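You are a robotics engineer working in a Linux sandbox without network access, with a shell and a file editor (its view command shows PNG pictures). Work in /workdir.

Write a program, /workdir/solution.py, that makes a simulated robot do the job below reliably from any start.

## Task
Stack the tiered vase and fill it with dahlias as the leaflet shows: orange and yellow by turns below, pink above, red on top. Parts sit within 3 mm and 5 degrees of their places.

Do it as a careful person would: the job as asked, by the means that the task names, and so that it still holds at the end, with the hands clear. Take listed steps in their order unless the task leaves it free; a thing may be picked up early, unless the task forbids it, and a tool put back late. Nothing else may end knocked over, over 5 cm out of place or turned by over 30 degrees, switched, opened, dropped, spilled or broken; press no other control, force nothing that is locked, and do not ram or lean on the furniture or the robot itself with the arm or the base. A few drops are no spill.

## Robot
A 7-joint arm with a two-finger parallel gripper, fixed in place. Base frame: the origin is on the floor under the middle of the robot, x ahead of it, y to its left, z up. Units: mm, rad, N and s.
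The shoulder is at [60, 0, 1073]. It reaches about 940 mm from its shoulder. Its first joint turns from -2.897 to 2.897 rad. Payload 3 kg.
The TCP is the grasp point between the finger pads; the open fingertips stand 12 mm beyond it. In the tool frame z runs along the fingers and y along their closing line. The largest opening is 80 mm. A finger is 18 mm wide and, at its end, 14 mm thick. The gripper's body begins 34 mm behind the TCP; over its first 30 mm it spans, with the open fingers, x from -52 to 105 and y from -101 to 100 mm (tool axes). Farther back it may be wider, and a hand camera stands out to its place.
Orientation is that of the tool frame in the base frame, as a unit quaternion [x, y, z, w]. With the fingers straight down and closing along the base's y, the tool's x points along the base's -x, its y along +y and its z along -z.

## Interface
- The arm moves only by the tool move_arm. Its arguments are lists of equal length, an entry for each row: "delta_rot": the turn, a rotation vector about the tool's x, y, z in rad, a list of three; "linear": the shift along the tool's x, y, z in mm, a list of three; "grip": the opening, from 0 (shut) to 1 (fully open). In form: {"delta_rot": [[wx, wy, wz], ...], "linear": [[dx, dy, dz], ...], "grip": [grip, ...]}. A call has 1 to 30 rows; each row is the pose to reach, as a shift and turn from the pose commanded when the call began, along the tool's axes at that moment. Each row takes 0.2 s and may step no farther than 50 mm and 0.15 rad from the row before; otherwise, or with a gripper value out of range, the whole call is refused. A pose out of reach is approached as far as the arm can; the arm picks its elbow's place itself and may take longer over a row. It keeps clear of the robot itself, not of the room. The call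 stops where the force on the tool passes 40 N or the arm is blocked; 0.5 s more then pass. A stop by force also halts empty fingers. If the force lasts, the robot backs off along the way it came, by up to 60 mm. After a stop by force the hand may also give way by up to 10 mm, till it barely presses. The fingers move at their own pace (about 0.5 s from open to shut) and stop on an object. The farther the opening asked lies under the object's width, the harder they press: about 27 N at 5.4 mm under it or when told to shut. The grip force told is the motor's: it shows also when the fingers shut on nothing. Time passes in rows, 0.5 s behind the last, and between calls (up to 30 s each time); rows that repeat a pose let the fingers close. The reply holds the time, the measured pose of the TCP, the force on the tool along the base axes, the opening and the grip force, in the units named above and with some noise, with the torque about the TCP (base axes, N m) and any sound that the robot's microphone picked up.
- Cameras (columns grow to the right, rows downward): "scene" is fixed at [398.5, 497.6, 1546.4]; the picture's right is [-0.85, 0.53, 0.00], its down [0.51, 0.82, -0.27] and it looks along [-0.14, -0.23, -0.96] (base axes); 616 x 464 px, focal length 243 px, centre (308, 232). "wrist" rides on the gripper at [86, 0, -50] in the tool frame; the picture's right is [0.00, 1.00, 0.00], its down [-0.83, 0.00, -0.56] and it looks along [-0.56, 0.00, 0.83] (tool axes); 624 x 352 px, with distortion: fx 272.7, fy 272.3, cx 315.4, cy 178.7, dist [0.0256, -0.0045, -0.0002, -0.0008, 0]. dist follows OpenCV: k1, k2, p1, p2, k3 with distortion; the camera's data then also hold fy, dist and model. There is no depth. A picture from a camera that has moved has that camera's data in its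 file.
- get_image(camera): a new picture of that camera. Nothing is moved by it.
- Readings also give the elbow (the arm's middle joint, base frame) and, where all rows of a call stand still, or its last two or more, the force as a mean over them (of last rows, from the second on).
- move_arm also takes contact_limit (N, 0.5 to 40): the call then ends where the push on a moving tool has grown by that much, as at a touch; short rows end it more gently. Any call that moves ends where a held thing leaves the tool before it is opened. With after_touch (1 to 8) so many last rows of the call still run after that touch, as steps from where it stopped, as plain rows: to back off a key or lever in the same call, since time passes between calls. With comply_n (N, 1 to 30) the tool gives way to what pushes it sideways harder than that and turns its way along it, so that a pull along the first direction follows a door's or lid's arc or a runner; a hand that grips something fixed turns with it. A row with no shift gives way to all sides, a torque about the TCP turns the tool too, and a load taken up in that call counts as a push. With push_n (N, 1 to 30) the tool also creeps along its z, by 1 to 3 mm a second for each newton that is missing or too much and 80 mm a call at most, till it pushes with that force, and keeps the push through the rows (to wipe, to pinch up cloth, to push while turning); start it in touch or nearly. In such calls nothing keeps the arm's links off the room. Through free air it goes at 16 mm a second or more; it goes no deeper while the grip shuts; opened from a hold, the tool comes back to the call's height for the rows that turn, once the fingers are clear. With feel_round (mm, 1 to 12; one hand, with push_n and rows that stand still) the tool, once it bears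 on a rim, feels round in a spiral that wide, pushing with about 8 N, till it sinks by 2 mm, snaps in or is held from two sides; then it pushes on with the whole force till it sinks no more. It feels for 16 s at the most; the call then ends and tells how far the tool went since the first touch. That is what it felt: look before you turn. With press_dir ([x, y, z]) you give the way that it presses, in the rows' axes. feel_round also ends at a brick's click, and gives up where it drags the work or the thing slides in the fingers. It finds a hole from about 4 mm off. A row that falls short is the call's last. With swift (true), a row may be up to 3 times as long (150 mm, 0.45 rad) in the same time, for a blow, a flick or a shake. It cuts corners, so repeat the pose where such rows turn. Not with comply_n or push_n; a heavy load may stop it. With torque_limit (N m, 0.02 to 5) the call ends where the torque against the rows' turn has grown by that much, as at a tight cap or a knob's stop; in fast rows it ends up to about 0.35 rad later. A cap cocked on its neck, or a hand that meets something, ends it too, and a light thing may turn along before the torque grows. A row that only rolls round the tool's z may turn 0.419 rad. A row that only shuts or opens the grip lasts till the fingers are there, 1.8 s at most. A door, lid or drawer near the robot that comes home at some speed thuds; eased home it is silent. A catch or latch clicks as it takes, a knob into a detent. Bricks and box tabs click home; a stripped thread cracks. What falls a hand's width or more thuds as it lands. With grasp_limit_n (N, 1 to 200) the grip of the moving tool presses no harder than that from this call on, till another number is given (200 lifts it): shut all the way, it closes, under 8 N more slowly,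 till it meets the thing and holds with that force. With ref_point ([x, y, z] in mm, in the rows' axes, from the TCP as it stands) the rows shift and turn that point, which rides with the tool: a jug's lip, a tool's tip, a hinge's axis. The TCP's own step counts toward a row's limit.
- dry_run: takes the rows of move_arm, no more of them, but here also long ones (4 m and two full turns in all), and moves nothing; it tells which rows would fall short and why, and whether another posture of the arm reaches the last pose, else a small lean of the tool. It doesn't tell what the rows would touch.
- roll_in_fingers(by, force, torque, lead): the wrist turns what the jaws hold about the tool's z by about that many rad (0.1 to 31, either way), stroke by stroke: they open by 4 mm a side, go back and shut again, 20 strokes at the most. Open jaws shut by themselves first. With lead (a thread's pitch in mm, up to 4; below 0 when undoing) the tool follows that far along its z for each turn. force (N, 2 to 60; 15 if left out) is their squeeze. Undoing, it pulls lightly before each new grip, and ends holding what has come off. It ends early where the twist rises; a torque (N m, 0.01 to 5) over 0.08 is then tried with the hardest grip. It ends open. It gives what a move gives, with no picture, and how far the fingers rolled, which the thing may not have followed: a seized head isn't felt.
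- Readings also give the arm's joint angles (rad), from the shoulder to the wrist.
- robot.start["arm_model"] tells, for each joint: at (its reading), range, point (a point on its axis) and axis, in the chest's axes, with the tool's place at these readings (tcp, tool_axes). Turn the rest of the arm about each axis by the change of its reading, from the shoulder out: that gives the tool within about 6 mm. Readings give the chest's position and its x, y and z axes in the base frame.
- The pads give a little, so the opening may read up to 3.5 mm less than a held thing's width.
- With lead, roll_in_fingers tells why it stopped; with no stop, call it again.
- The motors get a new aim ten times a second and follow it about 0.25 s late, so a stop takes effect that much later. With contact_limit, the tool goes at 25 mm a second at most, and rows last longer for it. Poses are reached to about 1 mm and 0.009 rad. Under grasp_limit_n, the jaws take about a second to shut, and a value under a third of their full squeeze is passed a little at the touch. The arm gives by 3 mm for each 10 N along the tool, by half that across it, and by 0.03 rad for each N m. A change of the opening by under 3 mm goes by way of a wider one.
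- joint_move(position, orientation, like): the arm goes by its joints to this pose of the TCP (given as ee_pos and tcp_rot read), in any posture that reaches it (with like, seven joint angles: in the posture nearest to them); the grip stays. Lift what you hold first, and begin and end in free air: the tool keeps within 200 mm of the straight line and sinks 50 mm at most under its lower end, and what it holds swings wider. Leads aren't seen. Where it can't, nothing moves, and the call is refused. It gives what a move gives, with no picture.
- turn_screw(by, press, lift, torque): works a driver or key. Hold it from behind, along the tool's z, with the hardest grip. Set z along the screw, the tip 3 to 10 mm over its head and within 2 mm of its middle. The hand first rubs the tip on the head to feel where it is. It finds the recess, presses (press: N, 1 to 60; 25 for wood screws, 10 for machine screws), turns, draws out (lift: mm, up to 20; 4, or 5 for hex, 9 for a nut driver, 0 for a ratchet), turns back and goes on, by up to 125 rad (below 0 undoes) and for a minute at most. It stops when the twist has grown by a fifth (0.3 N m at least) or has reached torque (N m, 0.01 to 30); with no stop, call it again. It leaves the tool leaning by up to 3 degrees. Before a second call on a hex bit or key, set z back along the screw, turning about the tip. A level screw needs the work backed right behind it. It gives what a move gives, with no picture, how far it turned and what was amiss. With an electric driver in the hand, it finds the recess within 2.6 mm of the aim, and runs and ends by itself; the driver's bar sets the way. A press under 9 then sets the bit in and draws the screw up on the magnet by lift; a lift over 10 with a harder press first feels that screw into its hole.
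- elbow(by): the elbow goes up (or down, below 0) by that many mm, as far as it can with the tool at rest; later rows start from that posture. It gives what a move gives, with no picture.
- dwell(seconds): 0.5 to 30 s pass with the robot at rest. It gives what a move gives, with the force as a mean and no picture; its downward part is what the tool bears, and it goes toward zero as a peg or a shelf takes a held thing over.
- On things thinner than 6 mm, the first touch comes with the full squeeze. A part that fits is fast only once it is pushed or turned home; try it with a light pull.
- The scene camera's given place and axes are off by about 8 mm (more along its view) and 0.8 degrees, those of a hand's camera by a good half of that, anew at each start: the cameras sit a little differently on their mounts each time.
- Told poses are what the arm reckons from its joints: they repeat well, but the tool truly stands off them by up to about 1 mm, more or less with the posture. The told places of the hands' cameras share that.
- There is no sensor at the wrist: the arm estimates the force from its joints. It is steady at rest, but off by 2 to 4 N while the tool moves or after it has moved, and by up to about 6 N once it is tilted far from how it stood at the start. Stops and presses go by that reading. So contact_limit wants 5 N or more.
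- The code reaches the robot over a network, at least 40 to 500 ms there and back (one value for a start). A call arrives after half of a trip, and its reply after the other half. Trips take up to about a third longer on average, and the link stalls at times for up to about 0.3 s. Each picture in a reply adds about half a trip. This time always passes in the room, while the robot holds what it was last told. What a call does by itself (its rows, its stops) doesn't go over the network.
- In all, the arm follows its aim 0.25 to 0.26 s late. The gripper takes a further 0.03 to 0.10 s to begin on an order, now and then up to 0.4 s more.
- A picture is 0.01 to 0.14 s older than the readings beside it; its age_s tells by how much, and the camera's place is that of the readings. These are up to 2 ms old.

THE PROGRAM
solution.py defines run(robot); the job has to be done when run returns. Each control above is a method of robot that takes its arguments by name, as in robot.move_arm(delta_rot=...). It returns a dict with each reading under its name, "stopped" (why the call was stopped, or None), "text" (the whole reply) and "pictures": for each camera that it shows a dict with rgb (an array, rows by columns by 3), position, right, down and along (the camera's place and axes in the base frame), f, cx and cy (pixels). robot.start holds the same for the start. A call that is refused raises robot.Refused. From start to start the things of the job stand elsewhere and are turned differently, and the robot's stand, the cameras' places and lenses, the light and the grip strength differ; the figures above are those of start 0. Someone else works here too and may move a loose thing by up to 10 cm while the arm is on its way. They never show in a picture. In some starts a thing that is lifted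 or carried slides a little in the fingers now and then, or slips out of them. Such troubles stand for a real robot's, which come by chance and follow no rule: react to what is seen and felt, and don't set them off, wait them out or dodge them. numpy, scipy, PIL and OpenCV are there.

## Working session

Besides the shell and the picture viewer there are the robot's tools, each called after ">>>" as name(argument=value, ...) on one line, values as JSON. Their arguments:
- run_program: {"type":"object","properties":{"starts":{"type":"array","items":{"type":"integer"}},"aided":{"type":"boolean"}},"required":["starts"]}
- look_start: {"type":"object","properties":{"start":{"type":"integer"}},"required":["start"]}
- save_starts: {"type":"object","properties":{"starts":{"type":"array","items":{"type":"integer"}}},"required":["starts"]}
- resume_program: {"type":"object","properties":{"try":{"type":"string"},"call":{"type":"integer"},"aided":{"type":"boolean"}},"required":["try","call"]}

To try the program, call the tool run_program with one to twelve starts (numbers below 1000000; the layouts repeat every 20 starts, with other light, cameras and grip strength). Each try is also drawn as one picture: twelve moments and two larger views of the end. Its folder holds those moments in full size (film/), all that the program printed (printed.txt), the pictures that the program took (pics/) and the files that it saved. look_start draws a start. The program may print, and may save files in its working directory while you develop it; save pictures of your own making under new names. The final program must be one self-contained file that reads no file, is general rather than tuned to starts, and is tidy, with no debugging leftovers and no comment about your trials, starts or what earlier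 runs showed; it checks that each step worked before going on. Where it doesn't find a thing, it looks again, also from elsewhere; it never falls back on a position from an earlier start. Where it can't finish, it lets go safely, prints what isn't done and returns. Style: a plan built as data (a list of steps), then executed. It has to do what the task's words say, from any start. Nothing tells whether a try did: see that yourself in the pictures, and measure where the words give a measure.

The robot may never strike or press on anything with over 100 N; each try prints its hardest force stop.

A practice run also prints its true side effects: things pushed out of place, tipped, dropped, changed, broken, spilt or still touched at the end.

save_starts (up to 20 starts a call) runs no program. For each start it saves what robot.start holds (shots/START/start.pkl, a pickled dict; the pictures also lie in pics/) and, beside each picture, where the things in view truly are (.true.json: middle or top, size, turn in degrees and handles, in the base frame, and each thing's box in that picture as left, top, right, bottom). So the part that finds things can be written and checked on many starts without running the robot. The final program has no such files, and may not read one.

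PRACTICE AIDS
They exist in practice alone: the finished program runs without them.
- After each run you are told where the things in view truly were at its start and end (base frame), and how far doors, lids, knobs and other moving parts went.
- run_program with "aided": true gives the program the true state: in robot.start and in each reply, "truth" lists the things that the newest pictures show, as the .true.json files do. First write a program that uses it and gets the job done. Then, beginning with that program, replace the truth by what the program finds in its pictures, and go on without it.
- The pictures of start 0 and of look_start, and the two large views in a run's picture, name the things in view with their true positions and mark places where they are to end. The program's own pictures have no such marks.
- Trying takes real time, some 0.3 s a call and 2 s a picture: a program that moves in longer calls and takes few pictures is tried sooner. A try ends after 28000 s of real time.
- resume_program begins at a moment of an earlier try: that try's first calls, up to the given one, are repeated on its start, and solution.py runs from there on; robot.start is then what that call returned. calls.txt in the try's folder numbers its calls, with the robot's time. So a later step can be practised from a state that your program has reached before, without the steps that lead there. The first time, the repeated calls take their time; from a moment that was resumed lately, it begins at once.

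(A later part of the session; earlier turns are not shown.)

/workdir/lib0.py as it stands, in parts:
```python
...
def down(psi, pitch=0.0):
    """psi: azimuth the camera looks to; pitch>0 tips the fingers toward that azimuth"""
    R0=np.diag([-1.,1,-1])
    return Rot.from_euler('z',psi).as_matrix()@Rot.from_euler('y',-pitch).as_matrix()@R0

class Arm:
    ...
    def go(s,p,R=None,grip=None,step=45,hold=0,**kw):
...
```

>>> run_program(starts=[0], aided=true)

```text
start 0: the program ran to its end; ended at 41 s after 29 calls; force stops 1, the hardest at 45 N; side effects: none; picture: runs/004_start0/film.png
truly, at the start (base frame, mm): tiered vase middle [283.0, 561.0, 793.0], turned -9.0 degrees; spouted tier middle [58.0, 517.0, 811.0], turned 5.0 degrees; top tier middle [462.0, 465.0, 798.0], turned 5.0 degrees; orange dahlia middle [531.0, 534.0, 829.0], turned 5.0 degrees; yellow dahlia middle [-139.0, 470.0, 829.0], turned 5.0 degrees; orange dahlia middle [-82.0, 566.0, 829.0], turned 5.0 degrees; yellow dahlia middle [606.0, 454.0, 829.0], turned 5.0 degrees; orange dahlia middle [672.0, 460.0, 829.0], turned 5.0 degrees; yellow dahlia middle [-148.0, 560.0, 829.0], turned 5.0 degrees; pink dahlia middle [-16.0, 572.0, 829.0], turned 5.0 degrees; pink dahlia middle [-72.0, 480.0, 829.0], turned 5.0 degrees; pink dahlia middle [662.0, 546.0, 829.0], turned 5.0 degrees; pink dahlia middle [539.0, 444.0, 829.0], turned 5.0 degrees; red dahlia middle [598.0, 544.0, 829.0], turned 5.0 degrees
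truly, at the end (base frame, mm): tiered vase middle [283.0, 561.0, 793.0], turned -9.0 degrees; spouted tier middle [58.0, 517.0, 811.0], turned 5.0 degrees; top tier middle [462.0, 465.0, 798.0], turned 5.0 degrees; orange dahlia middle [531.0, 534.0, 829.0], turned 5.0 degrees; yellow dahlia middle [-139.0, 470.0, 829.0], turned 5.0 degrees; orange dahlia middle [-82.0, 566.0, 829.0], turned 5.0 degrees; yellow dahlia middle [606.0, 454.0, 829.0], turned 5.0 degrees; orange dahlia middle [672.0, 461.0, 829.0], turned 5.0 degrees; yellow dahlia middle [-148.0, 560.0, 829.0], turned 5.0 degrees; pink dahlia middle [-16.0, 572.0, 829.0], turned 5.0 degrees; pink dahlia middle [-72.0, 480.0, 829.0], turned 5.0 degrees; pink dahlia middle [662.0, 546.0, 829.0], turned 5.0 degrees; pink dahlia middle [538.0, 443.0, 829.0], turned 2.0 degrees; red dahlia middle [598.0, 544.0, 829.0], turned 5.0 degrees; short dahlia rack middle [560.0, 494.0, 781.0], turned 5.0 degrees
: [0.74, -0.405, 0.211, 2.407, 0.089, 1.131, -0.675]
elbow: [11.0, -21.2, 1395.1]
joints allow a turn about the tool's z of: [3.142, -3.142]
chest position: [0.2, -0.1, 1072.9]
chest axes: [[1.0, 0.0, 0.0], [0.0, 1.0, 0.0001], [0.0, -0.0001, 1.0]] [] 2.9372942447662354
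over ['stopped', 'text', 'taken', 'truth', 'pictures'] taken [282.9, 466.0, 1100.1] [0.771, -0.122, 0.34, 2.126, 0.044, 1.131, -0.478] 4.8 1.7045903205871582
leaf ['stopped', 'text', 'taken', 'truth', 'pictures'] taken [282.7, 659.5, 1040.9] [0.85, 0.325, 0.407, 1.89, 0.042, 0.541, -0.389] 7.4 1.2344739437103271
leafUL ['stopped', 'text', 'taken', 'truth', 'pictures'] taken [179.8, 728.6, 1050.8] [1.072, 0.433, 0.372, 1.707, -0.131, 0.6, -0.099] 9.8 1.0206971168518066
leafUR ['stopped', 'text', 'taken', 'truth', 'pictures'] taken [380.2, 728.5, 1050.7] [0.873, 0.642, 0.347, 1.367, -0.026, 0.766, -0.442] 12.7 1.2900166511535645
leafLR ['stopped', 'text', 'taken', 'truth', 'pictures'] taken [380.1, 688.7, 970.5] [0.806, 0.614, 0.363, 1.634, -0.003, 0.536, -0.497] 14.6 1.1852350234985352
leafLL ['stopped', 'text', 'taken', 'truth', 'pictures'] taken [180.0, 689.4, 970.6] [1.08, 0.428, 0.325, 1.936, -0.113, 0.372, -0.122] 17.2 1.5308971405029297
vase ['stopped', 'text', 'taken', 'truth', 'pictures'] taken [283.1, 525.4, 930.2] [0.881, 0.264, 0.293, 2.129, -0.105, 0.764, -0.326] 19.9 1.3837924003601074
vase_side ['stopped', 'text', 'taken', 'truth', 'pictures'] taken [283.4, 518.9, 891.0] [0.654, 0.298, 0.527, 2.41, 0.354, 0.082, -0.785] 22.4 1.6494381427764893
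mid ['stopped', 'text', 'taken', 'truth', 'pictures'] taken [57.9, 505.7, 970.4] [1.079, 0.014, 0.497, 2.337, -0.016, 0.792, 0.016] 27.1 1.4245476722717285
mid_side ['stopped', 'text', 'taken', 'truth', 'pictures'] taken [58.3, 489.1, 890.9] [1.395, 0.127, 0.044, 2.648, -0.674, -0.082, 0.55] 29.7 1.2805087566375732
top ['stopped', 'text', 'taken', 'truth', 'pictures'] taken [520.0, 455.7, 970.1] [0.466, 0.424, 0.354, 1.784, -0.176, 0.969, -0.682] 35.8 1.4100146293640137
stopped stopped in row 5: the force on the tool passed its limit at 45 N (the readings are from after the stop); the commanded pose is now the measured one
top_side ['stopped', 'text', 'taken', 'truth', 'pictures'] taken [481.5, 454.3, 896.6] [0.302, 0.415, 0.503, 2.18, 0.065, 0.295, -0.901] 38.0 2.0268657207489014
fl_side ['stopped', 'text', 'taken', 'truth', 'pictures'] taken [600.0, 409.8, 908.7] [-0.124, 0.654, 0.773, 1.95, 0.265, 0.415, -1.332] 40.2 1.4254448413848877
```

```bash
cd /workdir; ls runs/004_start0 runs/004_start0/pics; cat > mont.py <<'EOF'
import sys
from PIL import Image
import numpy as np
def mont(files,out,cols=2,scale=1.5,crop=None):
    ims=[Image.open(f).convert('RGB') if isinstance(f,str) else Image.fromarray(f) for f in files]
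    if crop: ims=[i.crop(crop) for i in ims]
    ims=[i.resize((int(i.width*scale),int(i.height*scale)),Image.BICUBIC) for i in ims]
    w=max(i.width for i in ims);h=max(i.height for i in ims)
    rows=(len(ims)+cols-1)//cols
    M=Image.new('RGB',(w*cols,h*rows))
    for k,i in enumerate(ims): M.paste(i,((k%cols)*w,(k//cols)*h))
    M.save(out)
if __name__=='__main__':
    mont(sys.argv[4:],sys.argv[1],int(sys.argv[2]),float(sys.argv[3]))
EOF
python3 -c "
import pickle
from mont import mont
o=pickle.load(open('runs/004_start0/ex1.pkl','rb'))
P={t:r['pictures']['wrist']['rgb'] for t,r,l in o}
mont([P[k] for k in ['leafUL','leafUR','leafLL','leafLR']],'tmp/a.png')
mont([P[k] for k in ['over','leaf','vase','vase_side']],'tmp/b.png')
mont([P[k] for k in ['mid','mid_side','top','fl_side']],'tmp/c.png')
print(o[0][1]['taken'])
"
```

```text
runs/004_start0:
calls.txt
ex1.pkl
film
film.png
pics
printed.txt
solution.py

runs/004_start0/pics:
000_scene.json
000_scene.png
000_wrist.json
000_wrist.png
003_wrist.json
003_wrist.png
006_wrist.json
006_wrist.png
008_wrist.json
008_wrist.png
011_wrist.json
011_wrist.png
013_wrist.json
013_wrist.png
016_wrist.json
016_wrist.png
018_wrist.json
018_wrist.png
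021_wrist.json
021_wrist.png
024_wrist.json
024_wrist.png
027_wrist.json
027_wrist.png
031_wrist.json
031_wrist.png
034_wrist.json
034_wrist.png
036_wrist.json
036_wrist.png
```

View /workdir/tmp/a.png

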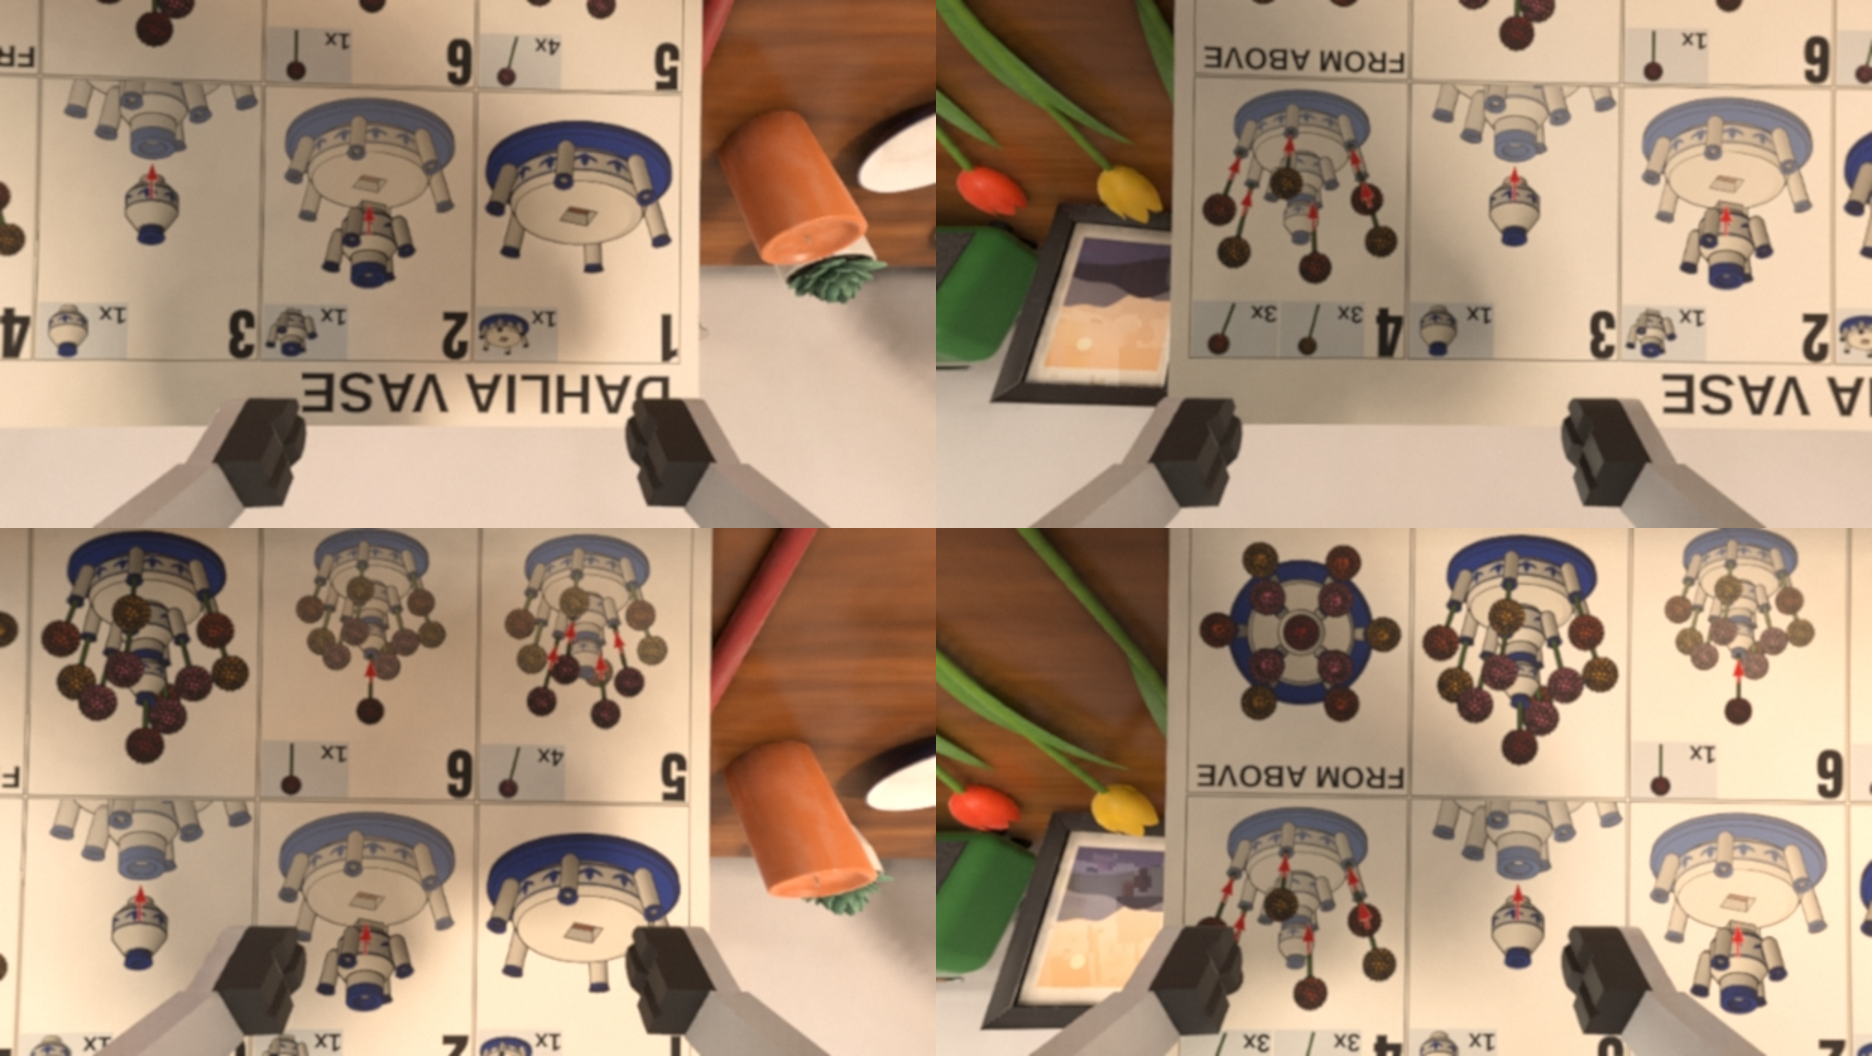

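View /workdir/tmp/b.png

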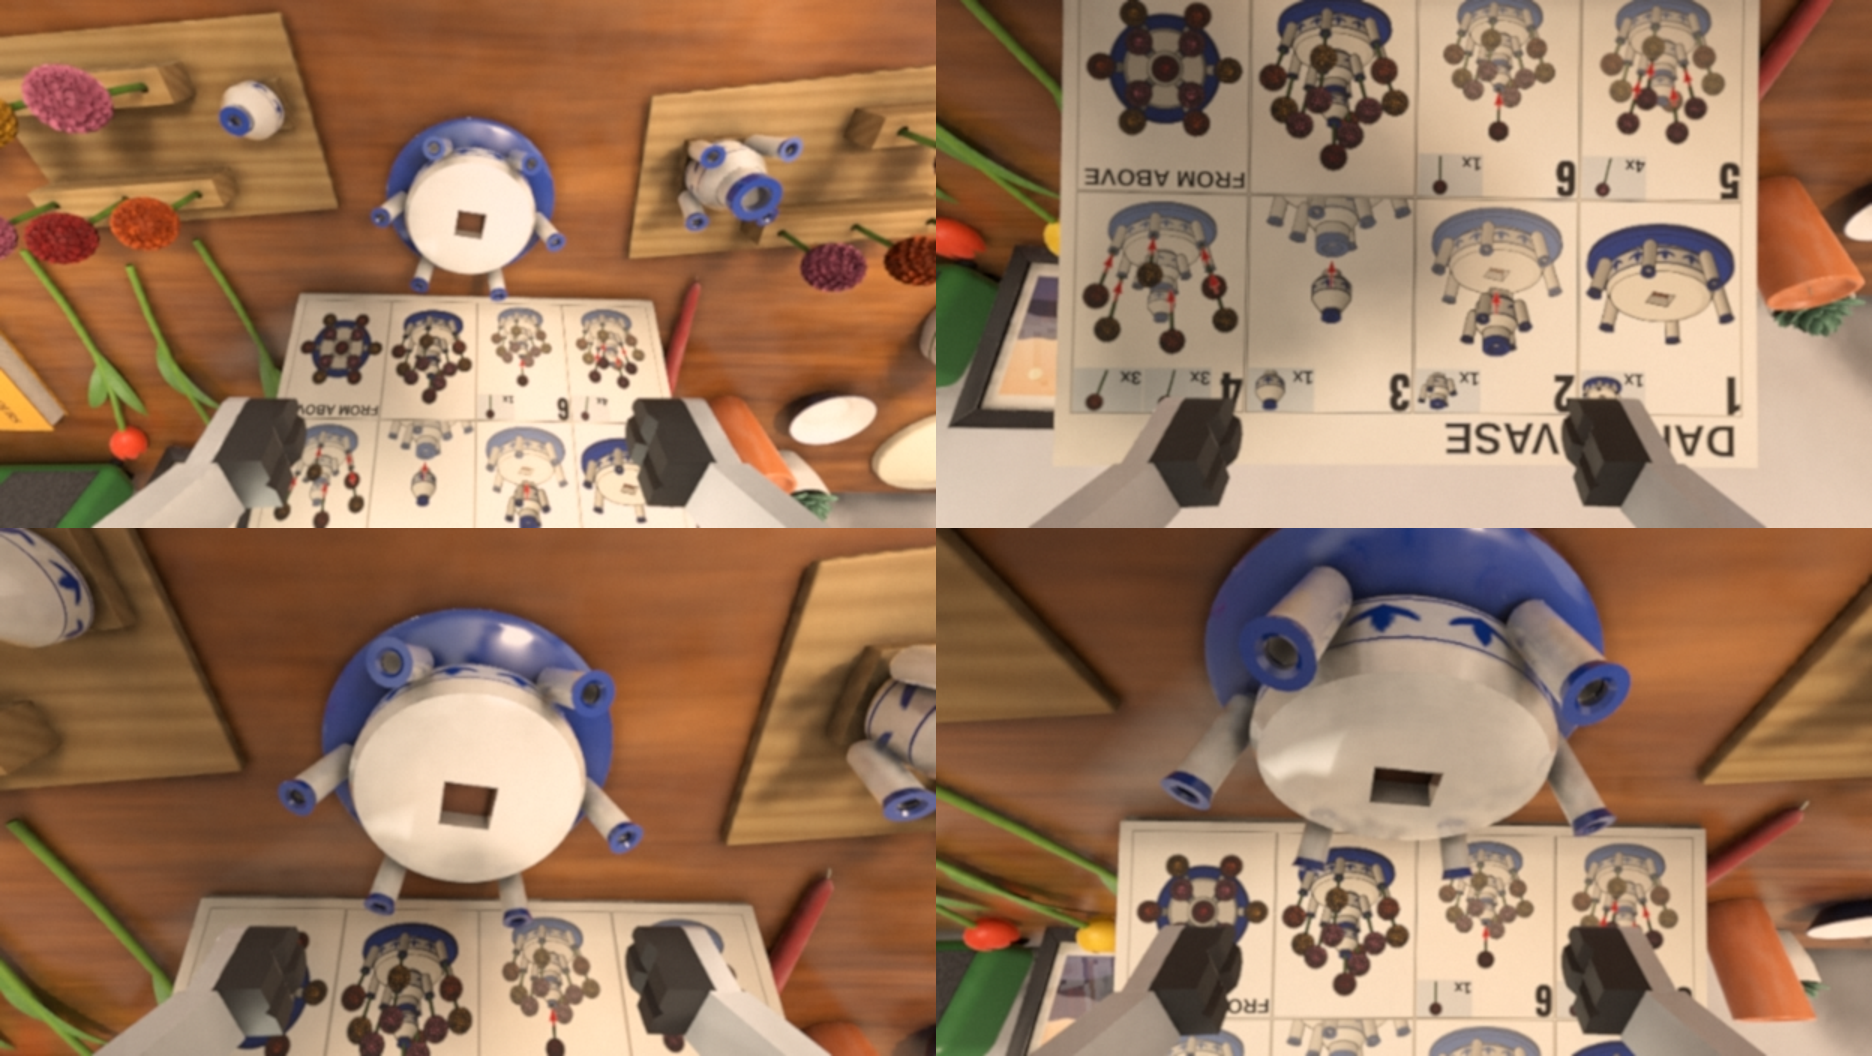

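View /workdir/tmp/c.png

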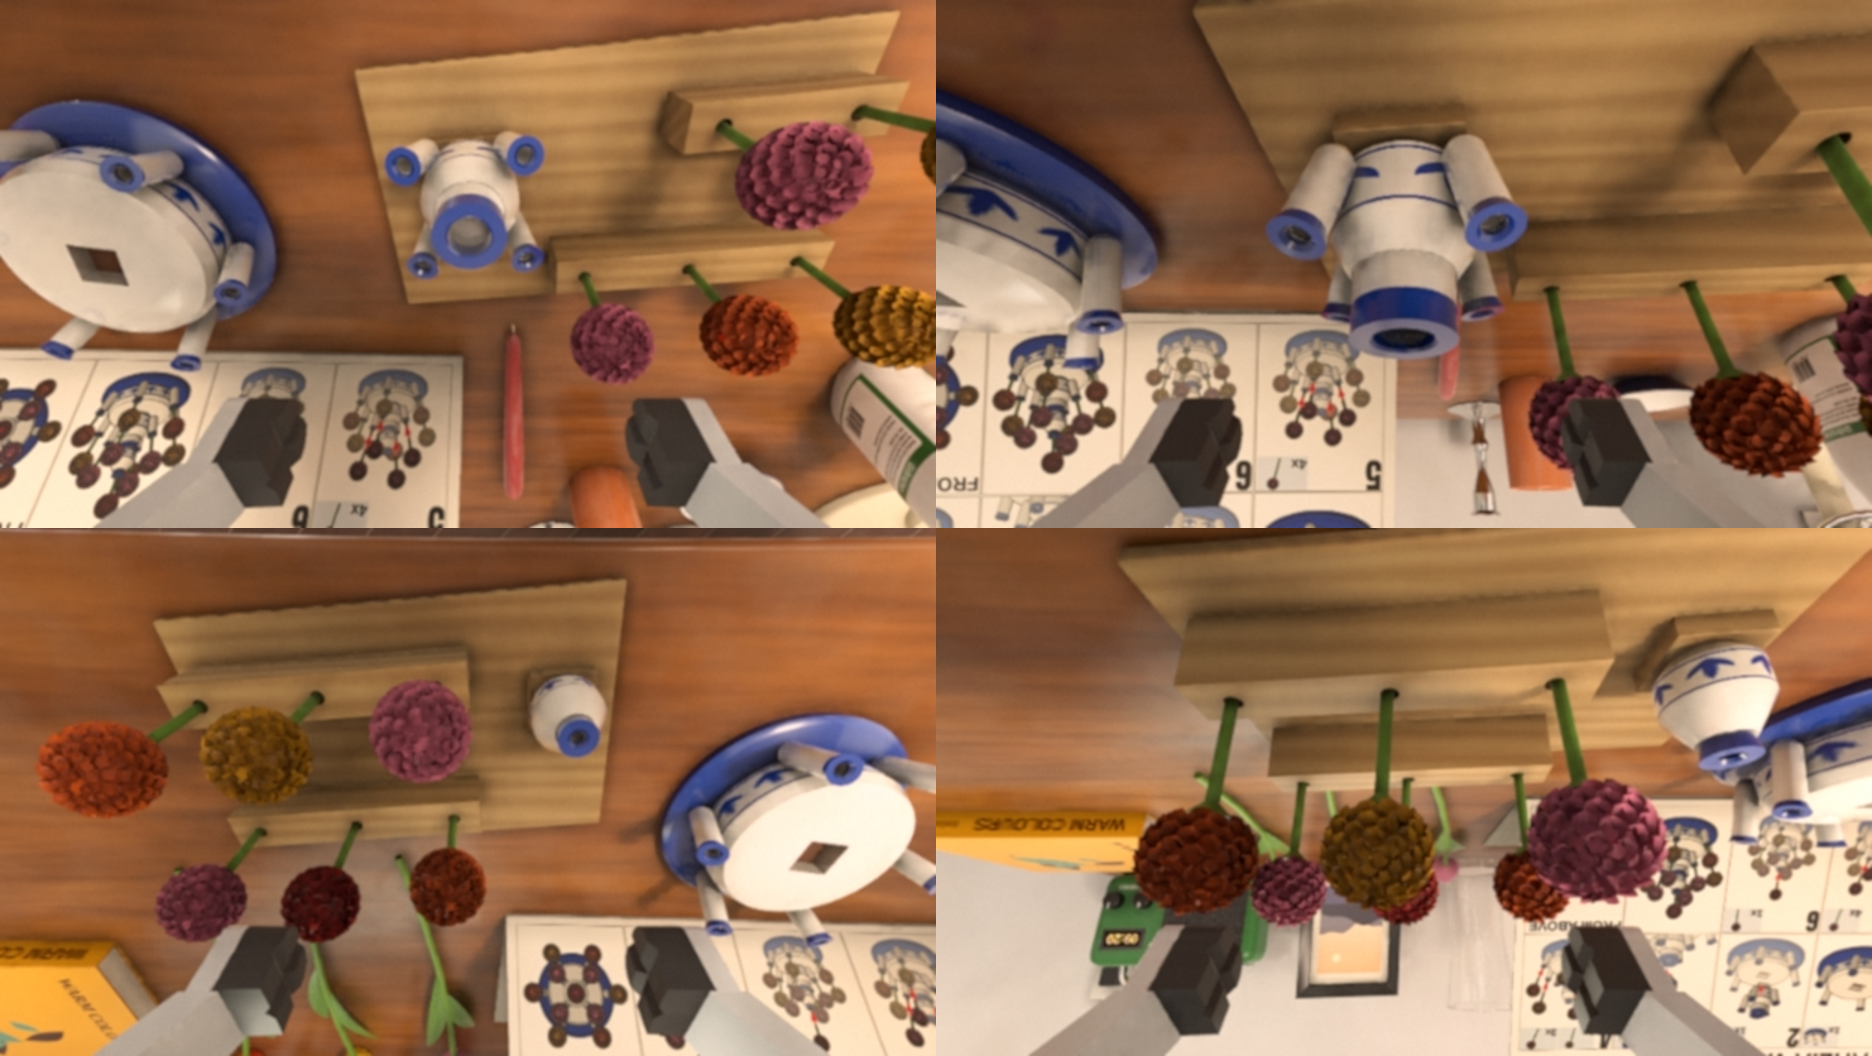

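```bash
cd /workdir; python3 -c "
import pickle, numpy as np
from mont import mont
o=pickle.load(open('runs/004_start0/ex1.pkl','rb'))
P={t:r['pictures']['wrist']['rgb'] for t,r,l in o}
g=lambda a:(np.clip((a/255.)**0.6,0,1)*255).astype('uint8')
mont([g(P['leafLR'][:352,150:624][::-1,::-1])],'tmp/a.png',1,3.5)
import json
for t,r,l in o[:2]: print(json.dumps(r['truth'])[:3000])
"; cat runs/004_start0/calls.txt | head; ls runs/004_start0/film
```

```text
[{"name": "tiered vase", "centre": [283.0, 561.0, 793.0], "size": [179.0, 170.0, 66.0], "yaw": -9.0, "tilt": 0, "foot_top_z": [760.0, 826.0]}, {"name": "spouted tier", "centre": [58.0, 517.0, 811.0], "size": [77.0, 77.0, 84.0], "yaw": 5.0, "tilt": 0, "foot_top_z": [769.0, 853.0]}, {"name": "top tier", "centre": [462.0, 465.0, 798.0], "size": [42.0, 40.0, 58.0], "yaw": 5.0, "tilt": 0, "foot_top_z": [769.0, 826.0]}, {"name": "orange dahlia", "centre": [531.0, 534.0, 829.0], "size": [41.0, 41.0, 118.0], "yaw": 5.0, "tilt": 3, "foot_top_z": [769.0, 889.0]}, {"name": "yellow dahlia", "centre": [-139.0, 470.0, 829.0], "size": [41.0, 41.0, 118.0], "yaw": 5.0, "tilt": 3, "foot_top_z": [769.0, 889.0]}, {"name": "orange dahlia", "centre": [-82.0, 566.0, 829.0], "size": [41.0, 41.0, 118.0], "yaw": 5.0, "tilt": 3, "foot_top_z": [769.0, 889.0]}, {"name": "yellow dahlia", "centre": [606.0, 454.0, 829.0], "size": [41.0, 41.0, 118.0], "yaw": 5.0, "tilt": 3, "foot_top_z": [769.0, 889.0]}, {"name": "orange dahlia", "centre": [672.0, 460.0, 829.0], "size": [41.0, 41.0, 118.0], "yaw": 5.0, "tilt": 3, "foot_top_z": [769.0, 889.0]}, {"name": "yellow dahlia", "centre": [-148.0, 560.0, 829.0], "size": [41.0, 41.0, 118.0], "yaw": 5.0, "tilt": 3, "foot_top_z": [769.0, 889.0]}, {"name": "pink dahlia", "centre": [-16.0, 572.0, 829.0], "size": [41.0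, 41.0, 118.0], "yaw": 5.0, "tilt": 3, "foot_top_z": [769.0, 889.0]}, {"name": "pink dahlia", "centre": [-72.0, 480.0, 829.0], "size": [41.0, 41.0, 118.0], "yaw": 5.0, "tilt": 3, "foot_top_z": [769.0, 889.0]}, {"name": "pink dahlia", "centre": [662.0, 546.0, 829.0], "size": [41.0, 41.0, 118.0], "yaw": 5.0, "tilt": 3, "foot_top_z": [769.0, 889.0]}, {"name": "pink dahlia", "centre": [539.0, 444.0, 829.0], "size": [41.0, 41.0, 118.0], "yaw": 5.0, "tilt": 3, "foot_top_z": [769.0, 889.0]}, {"name": "red dahlia", "centre": [598.0, 544.0, 829.0], "size": [41.0, 41.0, 118.0], "yaw": 5.0, "tilt": 3, "foot_top_z": [769.0, 889.0]}, {"name": "leaflet", "centre": [277.0, 780.0, 893.0], "size": [420.0, 193.0, 265.0], "yaw": -1.0, "tilt": 0, "foot_top_z": [760.0, 1025.0]}, {"name": "short dahlia rack", "centre": [560.0, 494.0, 781.0], "size": [270.0, 170.0, 42.0], "yaw": 5.0, "tilt": 0, "foot_top_z": [760.0, 802.0]}]
[{"name": "tiered vase", "centre": [283.0, 561.0, 793.0], "size": [179.0, 170.0, 66.0], "yaw": -9.0, "tilt": 0, "foot_top_z": [760.0, 826.0]}, {"name": "spouted tier", "centre": [58.0, 517.0, 811.0], "size": [77.0, 77.0, 84.0], "yaw": 5.0, "tilt": 0, "foot_top_z": [769.0, 853.0]}, {"name": "top tier", "centre": [462.0, 465.0, 798.0], "size": [42.0, 40.0, 58.0], "yaw": 5.0, "tilt": 0, "foot_top_z": [769.0, 826.0]}, {"name": "orange dahlia", "centre": [531.0, 534.0, 829.0], "size": [41.0, 41.0, 118.0], "yaw": 5.0, "tilt": 3, "foot_top_z": [769.0, 889.0]}, {"name": "yellow dahlia", "centre": [-139.0, 470.0, 829.0], "size": [41.0, 41.0, 118.0], "yaw": 5.0, "tilt": 3, "foot_top_z": [769.0, 889.0]}, {"name": "orange dahlia", "centre": [-82.0, 566.0, 829.0], "size": [41.0, 41.0, 118.0], "yaw": 5.0, "tilt": 3, "foot_top_z": [769.0, 889.0]}, {"name": "yellow dahlia", "centre": [606.0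, 454.0, 829.0], "size": [41.0, 41.0, 118.0], "yaw": 5.0, "tilt": 3, "foot_top_z": [769.0, 889.0]}, {"name": "orange dahlia", "centre": [672.0, 460.0, 829.0], "size": [41.0, 41.0, 118.0], "yaw": 5.0, "tilt": 3, "foot_top_z": [769.0, 889.0]}, {"name": "yellow dahlia", "centre": [-148.0, 560.0, 829.0], "size": [41.0, 41.0, 118.0], "yaw": 5.0, "tilt": 3, "foot_top_z": [769.0, 889.0]}, {"name": "pink dahlia", "centre": [-16.0, 572.0, 829.0], "size": [41.0, 41.0, 118.0], "yaw": 5.0, "tilt": 3, "foot_top_z": [769.0, 889.0]}, {"name": "pink dahlia", "centre": [-72.0, 480.0, 829.0], "size": [41.0, 41.0, 118.0], "yaw": 5.0, "tilt": 3, "foot_top_z": [769.0, 889.0]}, {"name": "pink dahlia", "centre": [662.0, 546.0, 829.0], "size": [41.0, 41.0, 118.0], "yaw": 5.0, "tilt": 3, "foot_top_z": [769.0, 889.0]}, {"name": "pink dahlia", "centre": [539.0, 444.0, 829.0], "size": [41.0, 41.0, 118.0], "yaw": 5.0, "tilt": 3, "foot_top_z": [769.0, 889.0]}, {"name": "red dahlia", "centre": [598.0, 544.0, 829.0], "size": [41.0, 41.0, 118.0], "yaw": 5.0, "tilt": 3, "foot_top_z": [769.0, 889.0]}, {"name": "leaflet", "centre": [277.0, 780.0, 893.0], "size": [420.0, 193.0, 265.0], "yaw": -1.0, "tilt": 0, "foot_top_z": [760.0, 1025.0]}, {"name": "dinner candle", "centre": [15.0, 780.0, 771.0], "size": [241.0, 21.0, 22.0], "yaw": -87.0, "tilt": 0, "foot_top_z": [760.0, 782.0]}]
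1 3.1 s move_arm
2 4.8 s move_arm
3 5.2 s get_image
4 7.4 s move_arm
5 7.8 s get_image
6 9.8 s move_arm
7 10.2 s get_image
8 12.7 s move_arm
9 13.0 s get_image
10 14.6 s move_arm
00_0s.png
01_5s.png
02_5s.png
03_10s.png
04_17s.png
05_22s.png
06_22s.png
07_27s.png
08_32s.png
09_38s.png
10_38s.png
11_41s.png
```

View /workdir/tmp/a.png

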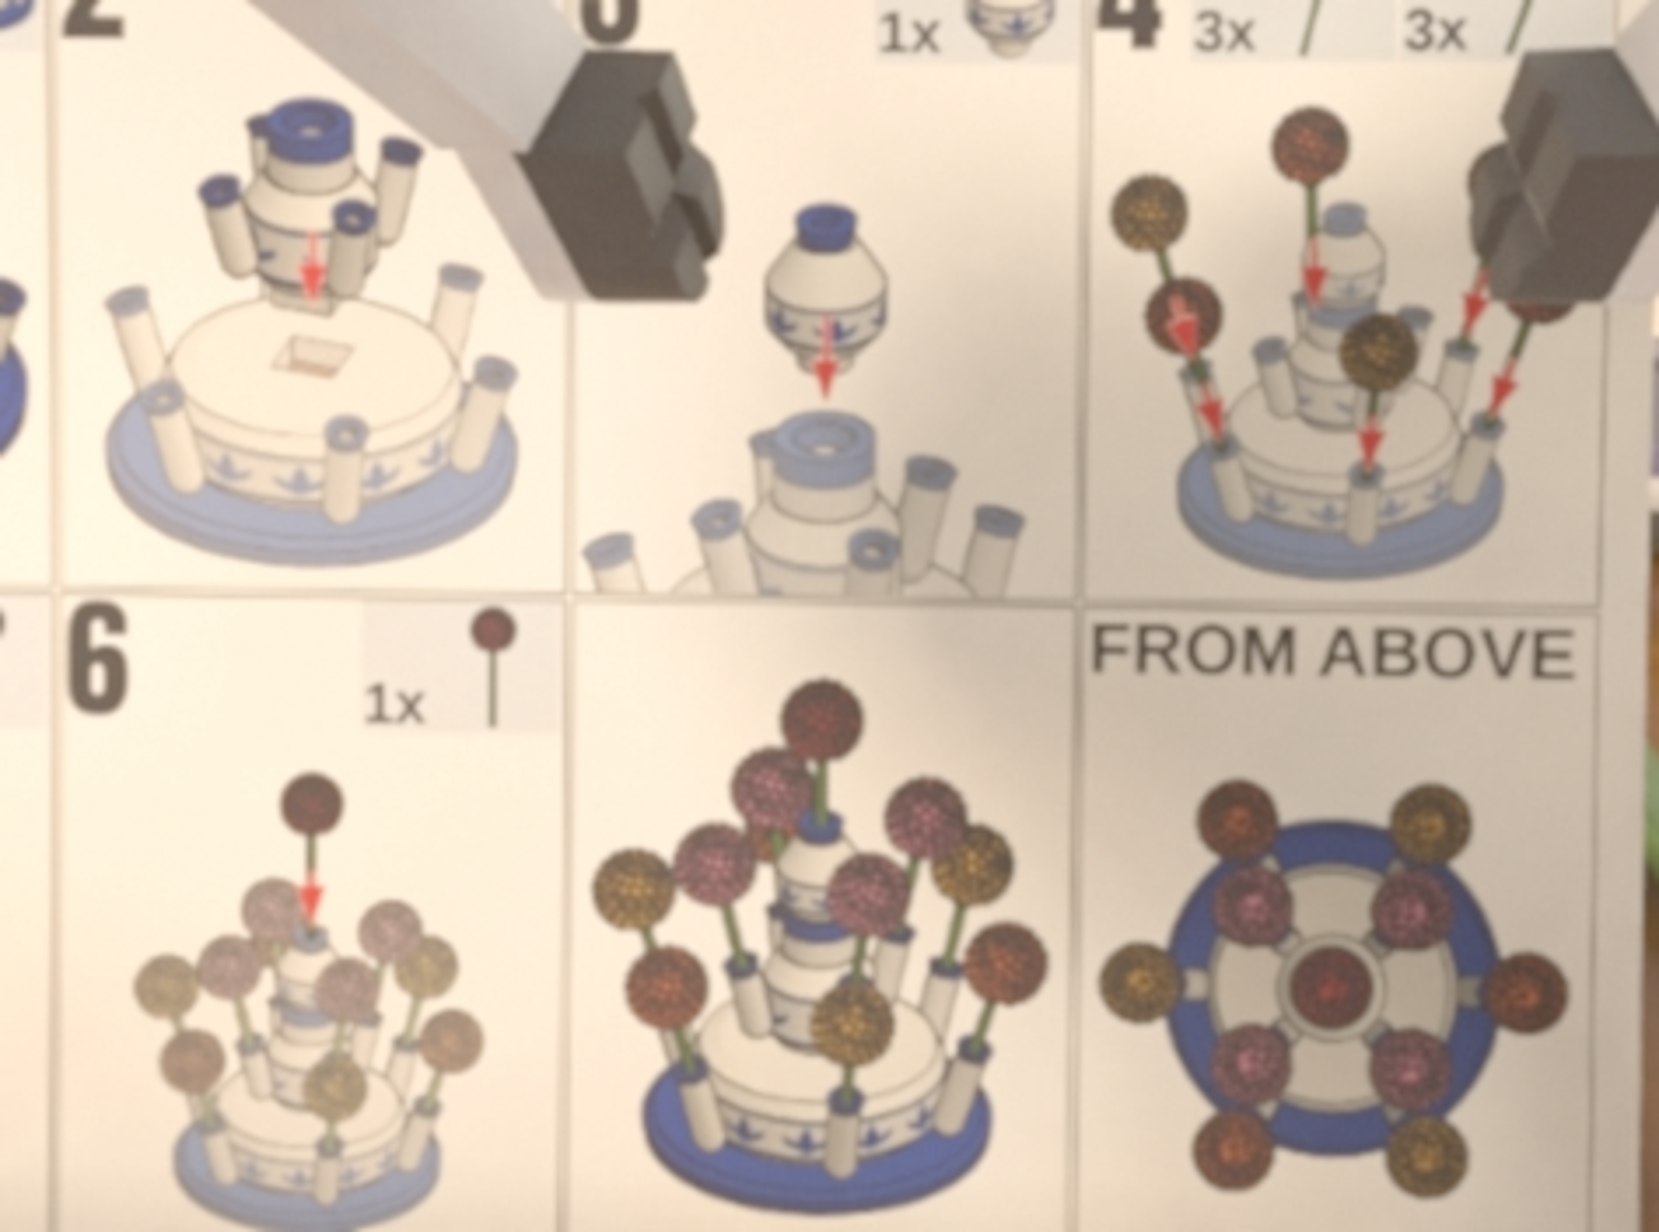

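View /workdir/runs/004_start0/film.png

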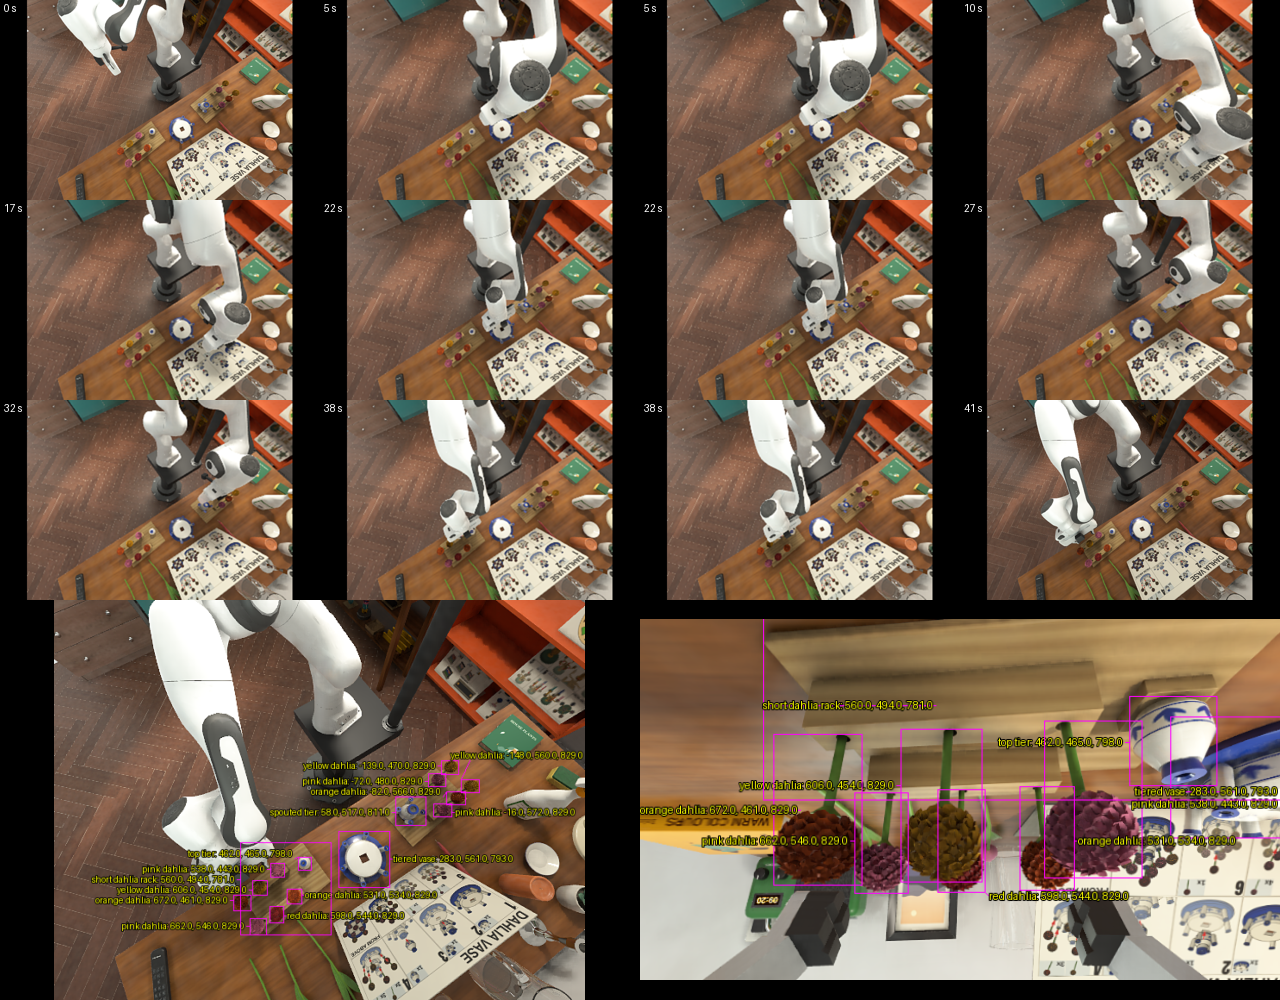

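```bash
cd /workdir; cat >> lib0.py <<'EOF'
    def look(s,target,psi,pitch,dist,roll=0.0,up=0.12):
        R=down(psi,pitch)
        R=R@Rot.from_rotvec(np.array([1,0,0.])*roll).as_matrix()
        al=np.array([-0.5639,0,0.8258]); dn=np.array([-0.8258,0,-0.5639])
        v=al-up*dn; v/=np.linalg.norm(v)
        c=np.array(target,float)-dist*(R@v)
        return s.go(c-R@np.array([86,0,-50.]),R,hold=2)
EOF
cat > ex2.py <<'EOF'
def run(robot):
    a=Arm(robot); out=[]
    def shot(tag,cam='wrist'):
        r=robot.get_image(camera=cam)
        out.append((tag,r,a.last)); print(tag,a.last['ee_pos'],a.last['joint angles'],a.last['finger_gap'],a.last['wrist_force'])
    D=np.radians
    a.go([300,400,1050],down(D(90)))
    V=[283,561,810]
    for psi,pitch,dist,roll in [(0,0,200,0),(0,-25,190,0),(45,0,190,15),(90,-34,170,0),(90,0,170,0),(90,20,190,0),(135,0,190,-15),(180,0,200,0),(180,-25,190,0),(225,-20,200,0),(180,-25,260,0),(90,-20,300,0)]:
        a.look(V,D(psi),D(pitch),dist,D(roll)); shot(f'vase_{psi}_{pitch}_{dist}')
    M=[58,517,830]
    a.go([58,500,1000],down(D(90)))
    for psi,pitch,dist in [(45,0,175),(90,-34,180),(90,0,170),(135,0,175),(180,0,175)]:
        a.look(M,D(psi),D(pitch),dist); shot(f'mid_{psi}_{pitch}_{dist}')
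    a.go([58,517,960],down(D(185)),hold=1); shot('mid_pre')
    a.go([58,517,843],hold=1,contact_limit=10); shot('mid_at')
    a.go(a.p,grip=0,hold=4,grasp_limit_n=20); shot('mid_grip')
    a.go([58,517,950],hold=1); shot('mid_lift'); shot('mid_lift_s','scene')
    a.go([58,517,844],hold=1,contact_limit=10); shot('mid_back')
    a.go(a.p,grip=1,hold=2)
    a.go([58,517,1000])
    a.go([462,465,1000],down(D(90)))
    T=[462,465,810]
    for psi,pitch,dist in [(0,0,190),(90,-34,195),(90,0,190),(180,0,190)]:
        a.look(T,D(psi),D(pitch),dist); shot(f'top_{psi}_{pitch}_{dist}')
    F=[606,454,869]
    a.go([606,454,950],down(D(5)),grip=0.8,hold=2); shot('fl_pre')
    a.go([606,454,869],hold=1,contact_limit=10); shot('fl_at')
    a.go(a.p,grip=0,hold=4,grasp_limit_n=12); shot('fl_grip')
    a.go([606,454,930],hold=1); shot('fl_lift')
    a.go([606,454,1000],hold=1); shot('fl_lift2')
    a.go([420,400,1300],down(D(5),D(60)),hold=1); shot('fl_lift3');shot('fl_s','scene')
    pickle.dump(out,open('ex.pkl','wb'))
EOF
cat lib0.py ex2.py > solution.py
```

```text
(no output)
```

>>> run_program(starts=[0], aided=true)

```text
start 0: the program ran to its end; ended at 124 s after 71 calls; force stops 0; side effects: dahlia is still touched; picture: runs/005_start0/film.png
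truly, at the start (base frame, mm): tiered vase middle [283.0, 561.0, 793.0], turned -9.0 degrees; spouted tier middle [58.0, 517.0, 811.0], turned 5.0 degrees; top tier middle [462.0, 465.0, 798.0], turned 5.0 degrees; orange dahlia middle [531.0, 534.0, 829.0], turned 5.0 degrees; yellow dahlia middle [-139.0, 470.0, 829.0], turned 5.0 degrees; orange dahlia middle [-82.0, 566.0, 829.0], turned 5.0 degrees; yellow dahlia middle [606.0, 454.0, 829.0], turned 5.0 degrees; orange dahlia middle [672.0, 460.0, 829.0], turned 5.0 degrees; yellow dahlia middle [-148.0, 560.0, 829.0], turned 5.0 degrees; pink dahlia middle [-16.0, 572.0, 829.0], turned 5.0 degrees; pink dahlia middle [-72.0, 480.0, 829.0], turned 5.0 degrees; pink dahlia middle [662.0, 546.0, 829.0], turned 5.0 degrees; pink dahlia middle [539.0, 444.0, 829.0], turned 5.0 degrees; red dahlia middle [598.0, 544.0, 829.0], turned 5.0 degrees
truly, at the end (base frame, mm): tiered vase middle [283.0, 561.0, 793.0], turned -9.0 degrees; spouted tier middle [59.0, 517.0, 811.0], turned 5.0 degrees; top tier middle [462.0, 465.0, 798.0], turned 5.0 degrees; orange dahlia middle [531.0, 534.0, 829.0], turned 5.0 degrees; yellow dahlia middle [-139.0, 470.0, 829.0], turned 5.0 degrees; orange dahlia middle [-82.0, 566.0, 829.0], turned 5.0 degrees; yellow dahlia middle [454.0, 403.0, 1280.0], turned 6.0 degrees; orange dahlia middle [672.0, 460.0, 829.0], turned 5.0 degrees; yellow dahlia middle [-148.0, 560.0, 829.0], turned 5.0 degrees; pink dahlia middle [-16.0, 572.0, 829.0], turned 5.0 degrees; pink dahlia middle [-72.0, 480.0, 829.0], turned 5.0 degrees; pink dahlia middle [662.0, 546.0, 829.0], turned 5.0 degrees; pink dahlia middle [539.0, 444.0, 829.0], turned 5.0 degrees; red dahlia middle [598.0, 544.0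, 829.0], turned 5.0 degrees
284, 0.864, 2.066, -0.815, 0.97, -1.26] 80.0 [0.0, -1.7, 0.0]
vase_90_-20_300 [282.9, 585.6, 1031.0] [0.771, 0.576, 0.63, 1.424, -0.394, 1.602, -0.131] 80.0 [-0.2, -2.2, 0.2]
mid_45_0_175 [61.3, 520.1, 934.6] [0.754, 0.169, 0.815, 2.307, -0.185, 0.728, 0.92] 80.0 [-0.1, -0.8, 0.6]
mid_90_-34_180 [57.9, 580.2, 919.1] [1.0, 0.803, 0.771, 1.48, -0.415, 1.672, 0.288] 80.0 [0.8, -1.7, -0.1]
mid_90_0_170 [58.2, 524.5, 930.4] [0.536, 0.269, 1.04, 2.286, -0.342, 0.749, 0.241] 80.0 [0.1, 0.7, -0.6]
mid_135_0_175 [54.4, 520.7, 935.3] [0.394, 0.319, 1.196, 2.292, -0.431, 0.78, -0.466] 80.0 [-0.2, -1.0, 0.6]
mid_180_0_175 [52.6, 517.0, 934.8] [0.267, 0.456, 1.335, 2.29, -0.613, 0.838, -1.127] 80.0 [-0.6, -1.2, 0.2]
mid_pre [58.0, 516.5, 959.6] [0.162, 0.445, 1.447, 2.278, -0.585, 0.894, -1.241] 80.0 [-0.2, 0.7, -1.0]
mid_at [57.8, 516.5, 842.9] [0.511, 0.607, 1.018, 2.281, -0.855, 0.703, -1.072] 80.0 [-0.1, -1.6, 1.8]
mid_grip [57.8, 516.5, 842.9] [0.511, 0.607, 1.018, 2.281, -0.855, 0.703, -1.072] 35.9 [0.0, -1.0, 1.6]
mid_lift [57.4, 516.7, 949.1] [0.208, 0.431, 1.393, 2.286, -0.578, 0.86, -1.246] 35.9 [-1.8, -0.3, -1.6]
mid_lift_s [57.4, 516.7, 949.1] [0.208, 0.431, 1.393, 2.286, -0.578, 0.86, -1.246] 35.9 [-1.8, -0.3, -1.6]
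mid_back [58.4, 516.4, 843.8] [0.522, 0.593, 1.007, 2.285, -0.836, 0.695, -1.086] 35.9 [-0.5, -1.9, -1.5]
top_0_0_190 [460.3, 465.2, 928.5] [0.26, 0.445, 0.642, 1.955, -0.351, 0.848, 1.091] 79.6 [0.2, -0.5, 1.9]
top_90_-34_195 [461.8, 529.8, 913.9] [0.667, 1.005, 0.639, 1.04, -0.745, 1.817, -0.319] 79.6 [0.5, -1.3, 1.2]
top_90_0_190 [461.8, 462.6, 928.5] [-0.012, 0.585, 0.953, 1.937, -0.604, 0.929, -0.328] 79.6 [0.2, -0.4, 1.2]
top_180_0_190 [463.8, 465.2, 928.6] [-0.166, 0.792, 1.182, 1.897, -0.85, 1.068, -1.763] 79.6 [-0.8, 0.3, -0.4]
fl_pre [606.3, 454.0, 949.8] [0.23, 0.714, 0.609, 1.475, -0.438, 1.093, 0.843] 64.2 [-1.2, -0.5, 0.0]
fl_at [606.0, 454.3, 868.5] [0.265, 0.82, 0.546, 1.503, -0.485, 0.958, 0.869] 64.2 [-0.8, -0.6, 2.2]
fl_grip [606.0, 454.3, 868.7] [0.265, 0.819, 0.546, 1.503, -0.485, 0.958, 0.869] 40.0 [-0.5, -0.7, 1.9]
fl_lift [606.4, 453.3, 929.5] [0.25, 0.73, 0.576, 1.491, -0.433, 1.052, 0.841] 40.0 [-0.3, -1.0, 0.4]
fl_lift2 [605.8, 454.7, 1000.2] [0.229, 0.66, 0.627, 1.426, -0.4, 1.185, 0.822] 40.0 [-0.5, -1.7, -0.6]
fl_lift3 [420.0, 400.4, 1299.3] [0.143, -0.552, 0.682, 2.234, -0.602, 0.632, 1.162] 40.0 [0.8, -1.0, 1.2]
fl_s [420.0, 400.4, 1299.3] [0.143, -0.552, 0.682, 2.234, -0.602, 0.632, 1.162] 40.0 [0.8, -1.0, 1.2]
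```

```bash
cd /workdir; cat runs/005_start0/printed.txt | head -12; python3 -c "
import pickle
from mont import mont
o=pickle.load(open('runs/005_start0/ex.pkl','rb'))
P={t:list(r['pictures'].values())[0]['rgb'] for t,r,l in o}
K=list(P)
mont([P[k] for k in K[:9]],'tmp/a.png',3,1)
mont([P[k] for k in ['mid_pre','mid_grip','mid_lift','mid_90_-34_180','top_90_-34_195','top_180_0_190','fl_pre','fl_grip','fl_lift']],'tmp/b.png',3,1)
mont([P[k] for k in ['fl_lift3','fl_s']],'tmp/c.png',2,1.4)
"
```

```text
vase_0_0_200 [276.4, 560.9, 937.5] [0.873, 0.335, 0.346, 2.007, -0.148, 0.822, 1.299] 80.0 [0.2, -1.6, 1.1]
vase_0_-25_190 [331.6, 561.5, 918.2] [0.667, 0.564, 0.415, 1.723, 0.175, 1.124, 0.953] 80.0 [-1.1, -1.1, 0.5]
vase_45_0_190 [259.9, 581.6, 924.6] [0.951, 0.468, 0.384, 1.827, -0.452, 1.061, 0.784] 80.0 [-0.6, -1.0, 0.3]
vase_90_-34_170 [283.3, 623.9, 889.3] [1.066, 1.049, 0.421, 0.929, -0.475, 1.817, -0.145] 80.0 [0.5, -0.5, 1.1]
vase_90_0_170 [283.2, 568.6, 911.0] [0.632, 0.463, 0.599, 1.969, -0.353, 0.817, -0.141] 80.0 [-0.1, -1.3, 0.1]
vase_90_20_190 [283.7, 518.8, 921.2] [0.328, 0.271, 0.796, 2.382, -0.106, 0.258, -0.394] 80.0 [-1.8, 0.2, -0.6]
vase_135_0_190 [306.0, 581.5, 924.4] [0.529, 0.696, 0.763, 1.628, -0.368, 1.25, -0.972] 80.0 [0.6, -1.3, 1.7]
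vase_180_0_200 [289.3, 560.4, 937.1] [0.314, 0.534, 0.944, 1.962, -0.541, 0.923, -1.607] 80.0 [0.8, -1.1, -0.1]
vase_180_-25_190 [234.9, 560.4, 918.1] [0.627, 0.419, 0.77, 2.082, -0.972, 0.916, -1.117] 80.0 [0.7, -1.3, -0.2]
vase_225_-20_200 [256.6, 534.4, 931.7] [0.265, 0.312, 0.939, 2.295, -0.904, 0.482, -2.009] 80.0 [-1.3, -0.2, 0.5]
vase_180_-25_260 [237.7, 561.0, 987.8] [0.543, 0.284, 0.864, 2.066, -0.815, 0.97, -1.26] 80.0 [0.0, -1.7, 0.0]
vase_90_-20_300 [282.9, 585.6, 1031.0] [0.771, 0.576, 0.63, 1.424, -0.394, 1.602, -0.131] 80.0 [-0.2, -2.2, 0.2]
```

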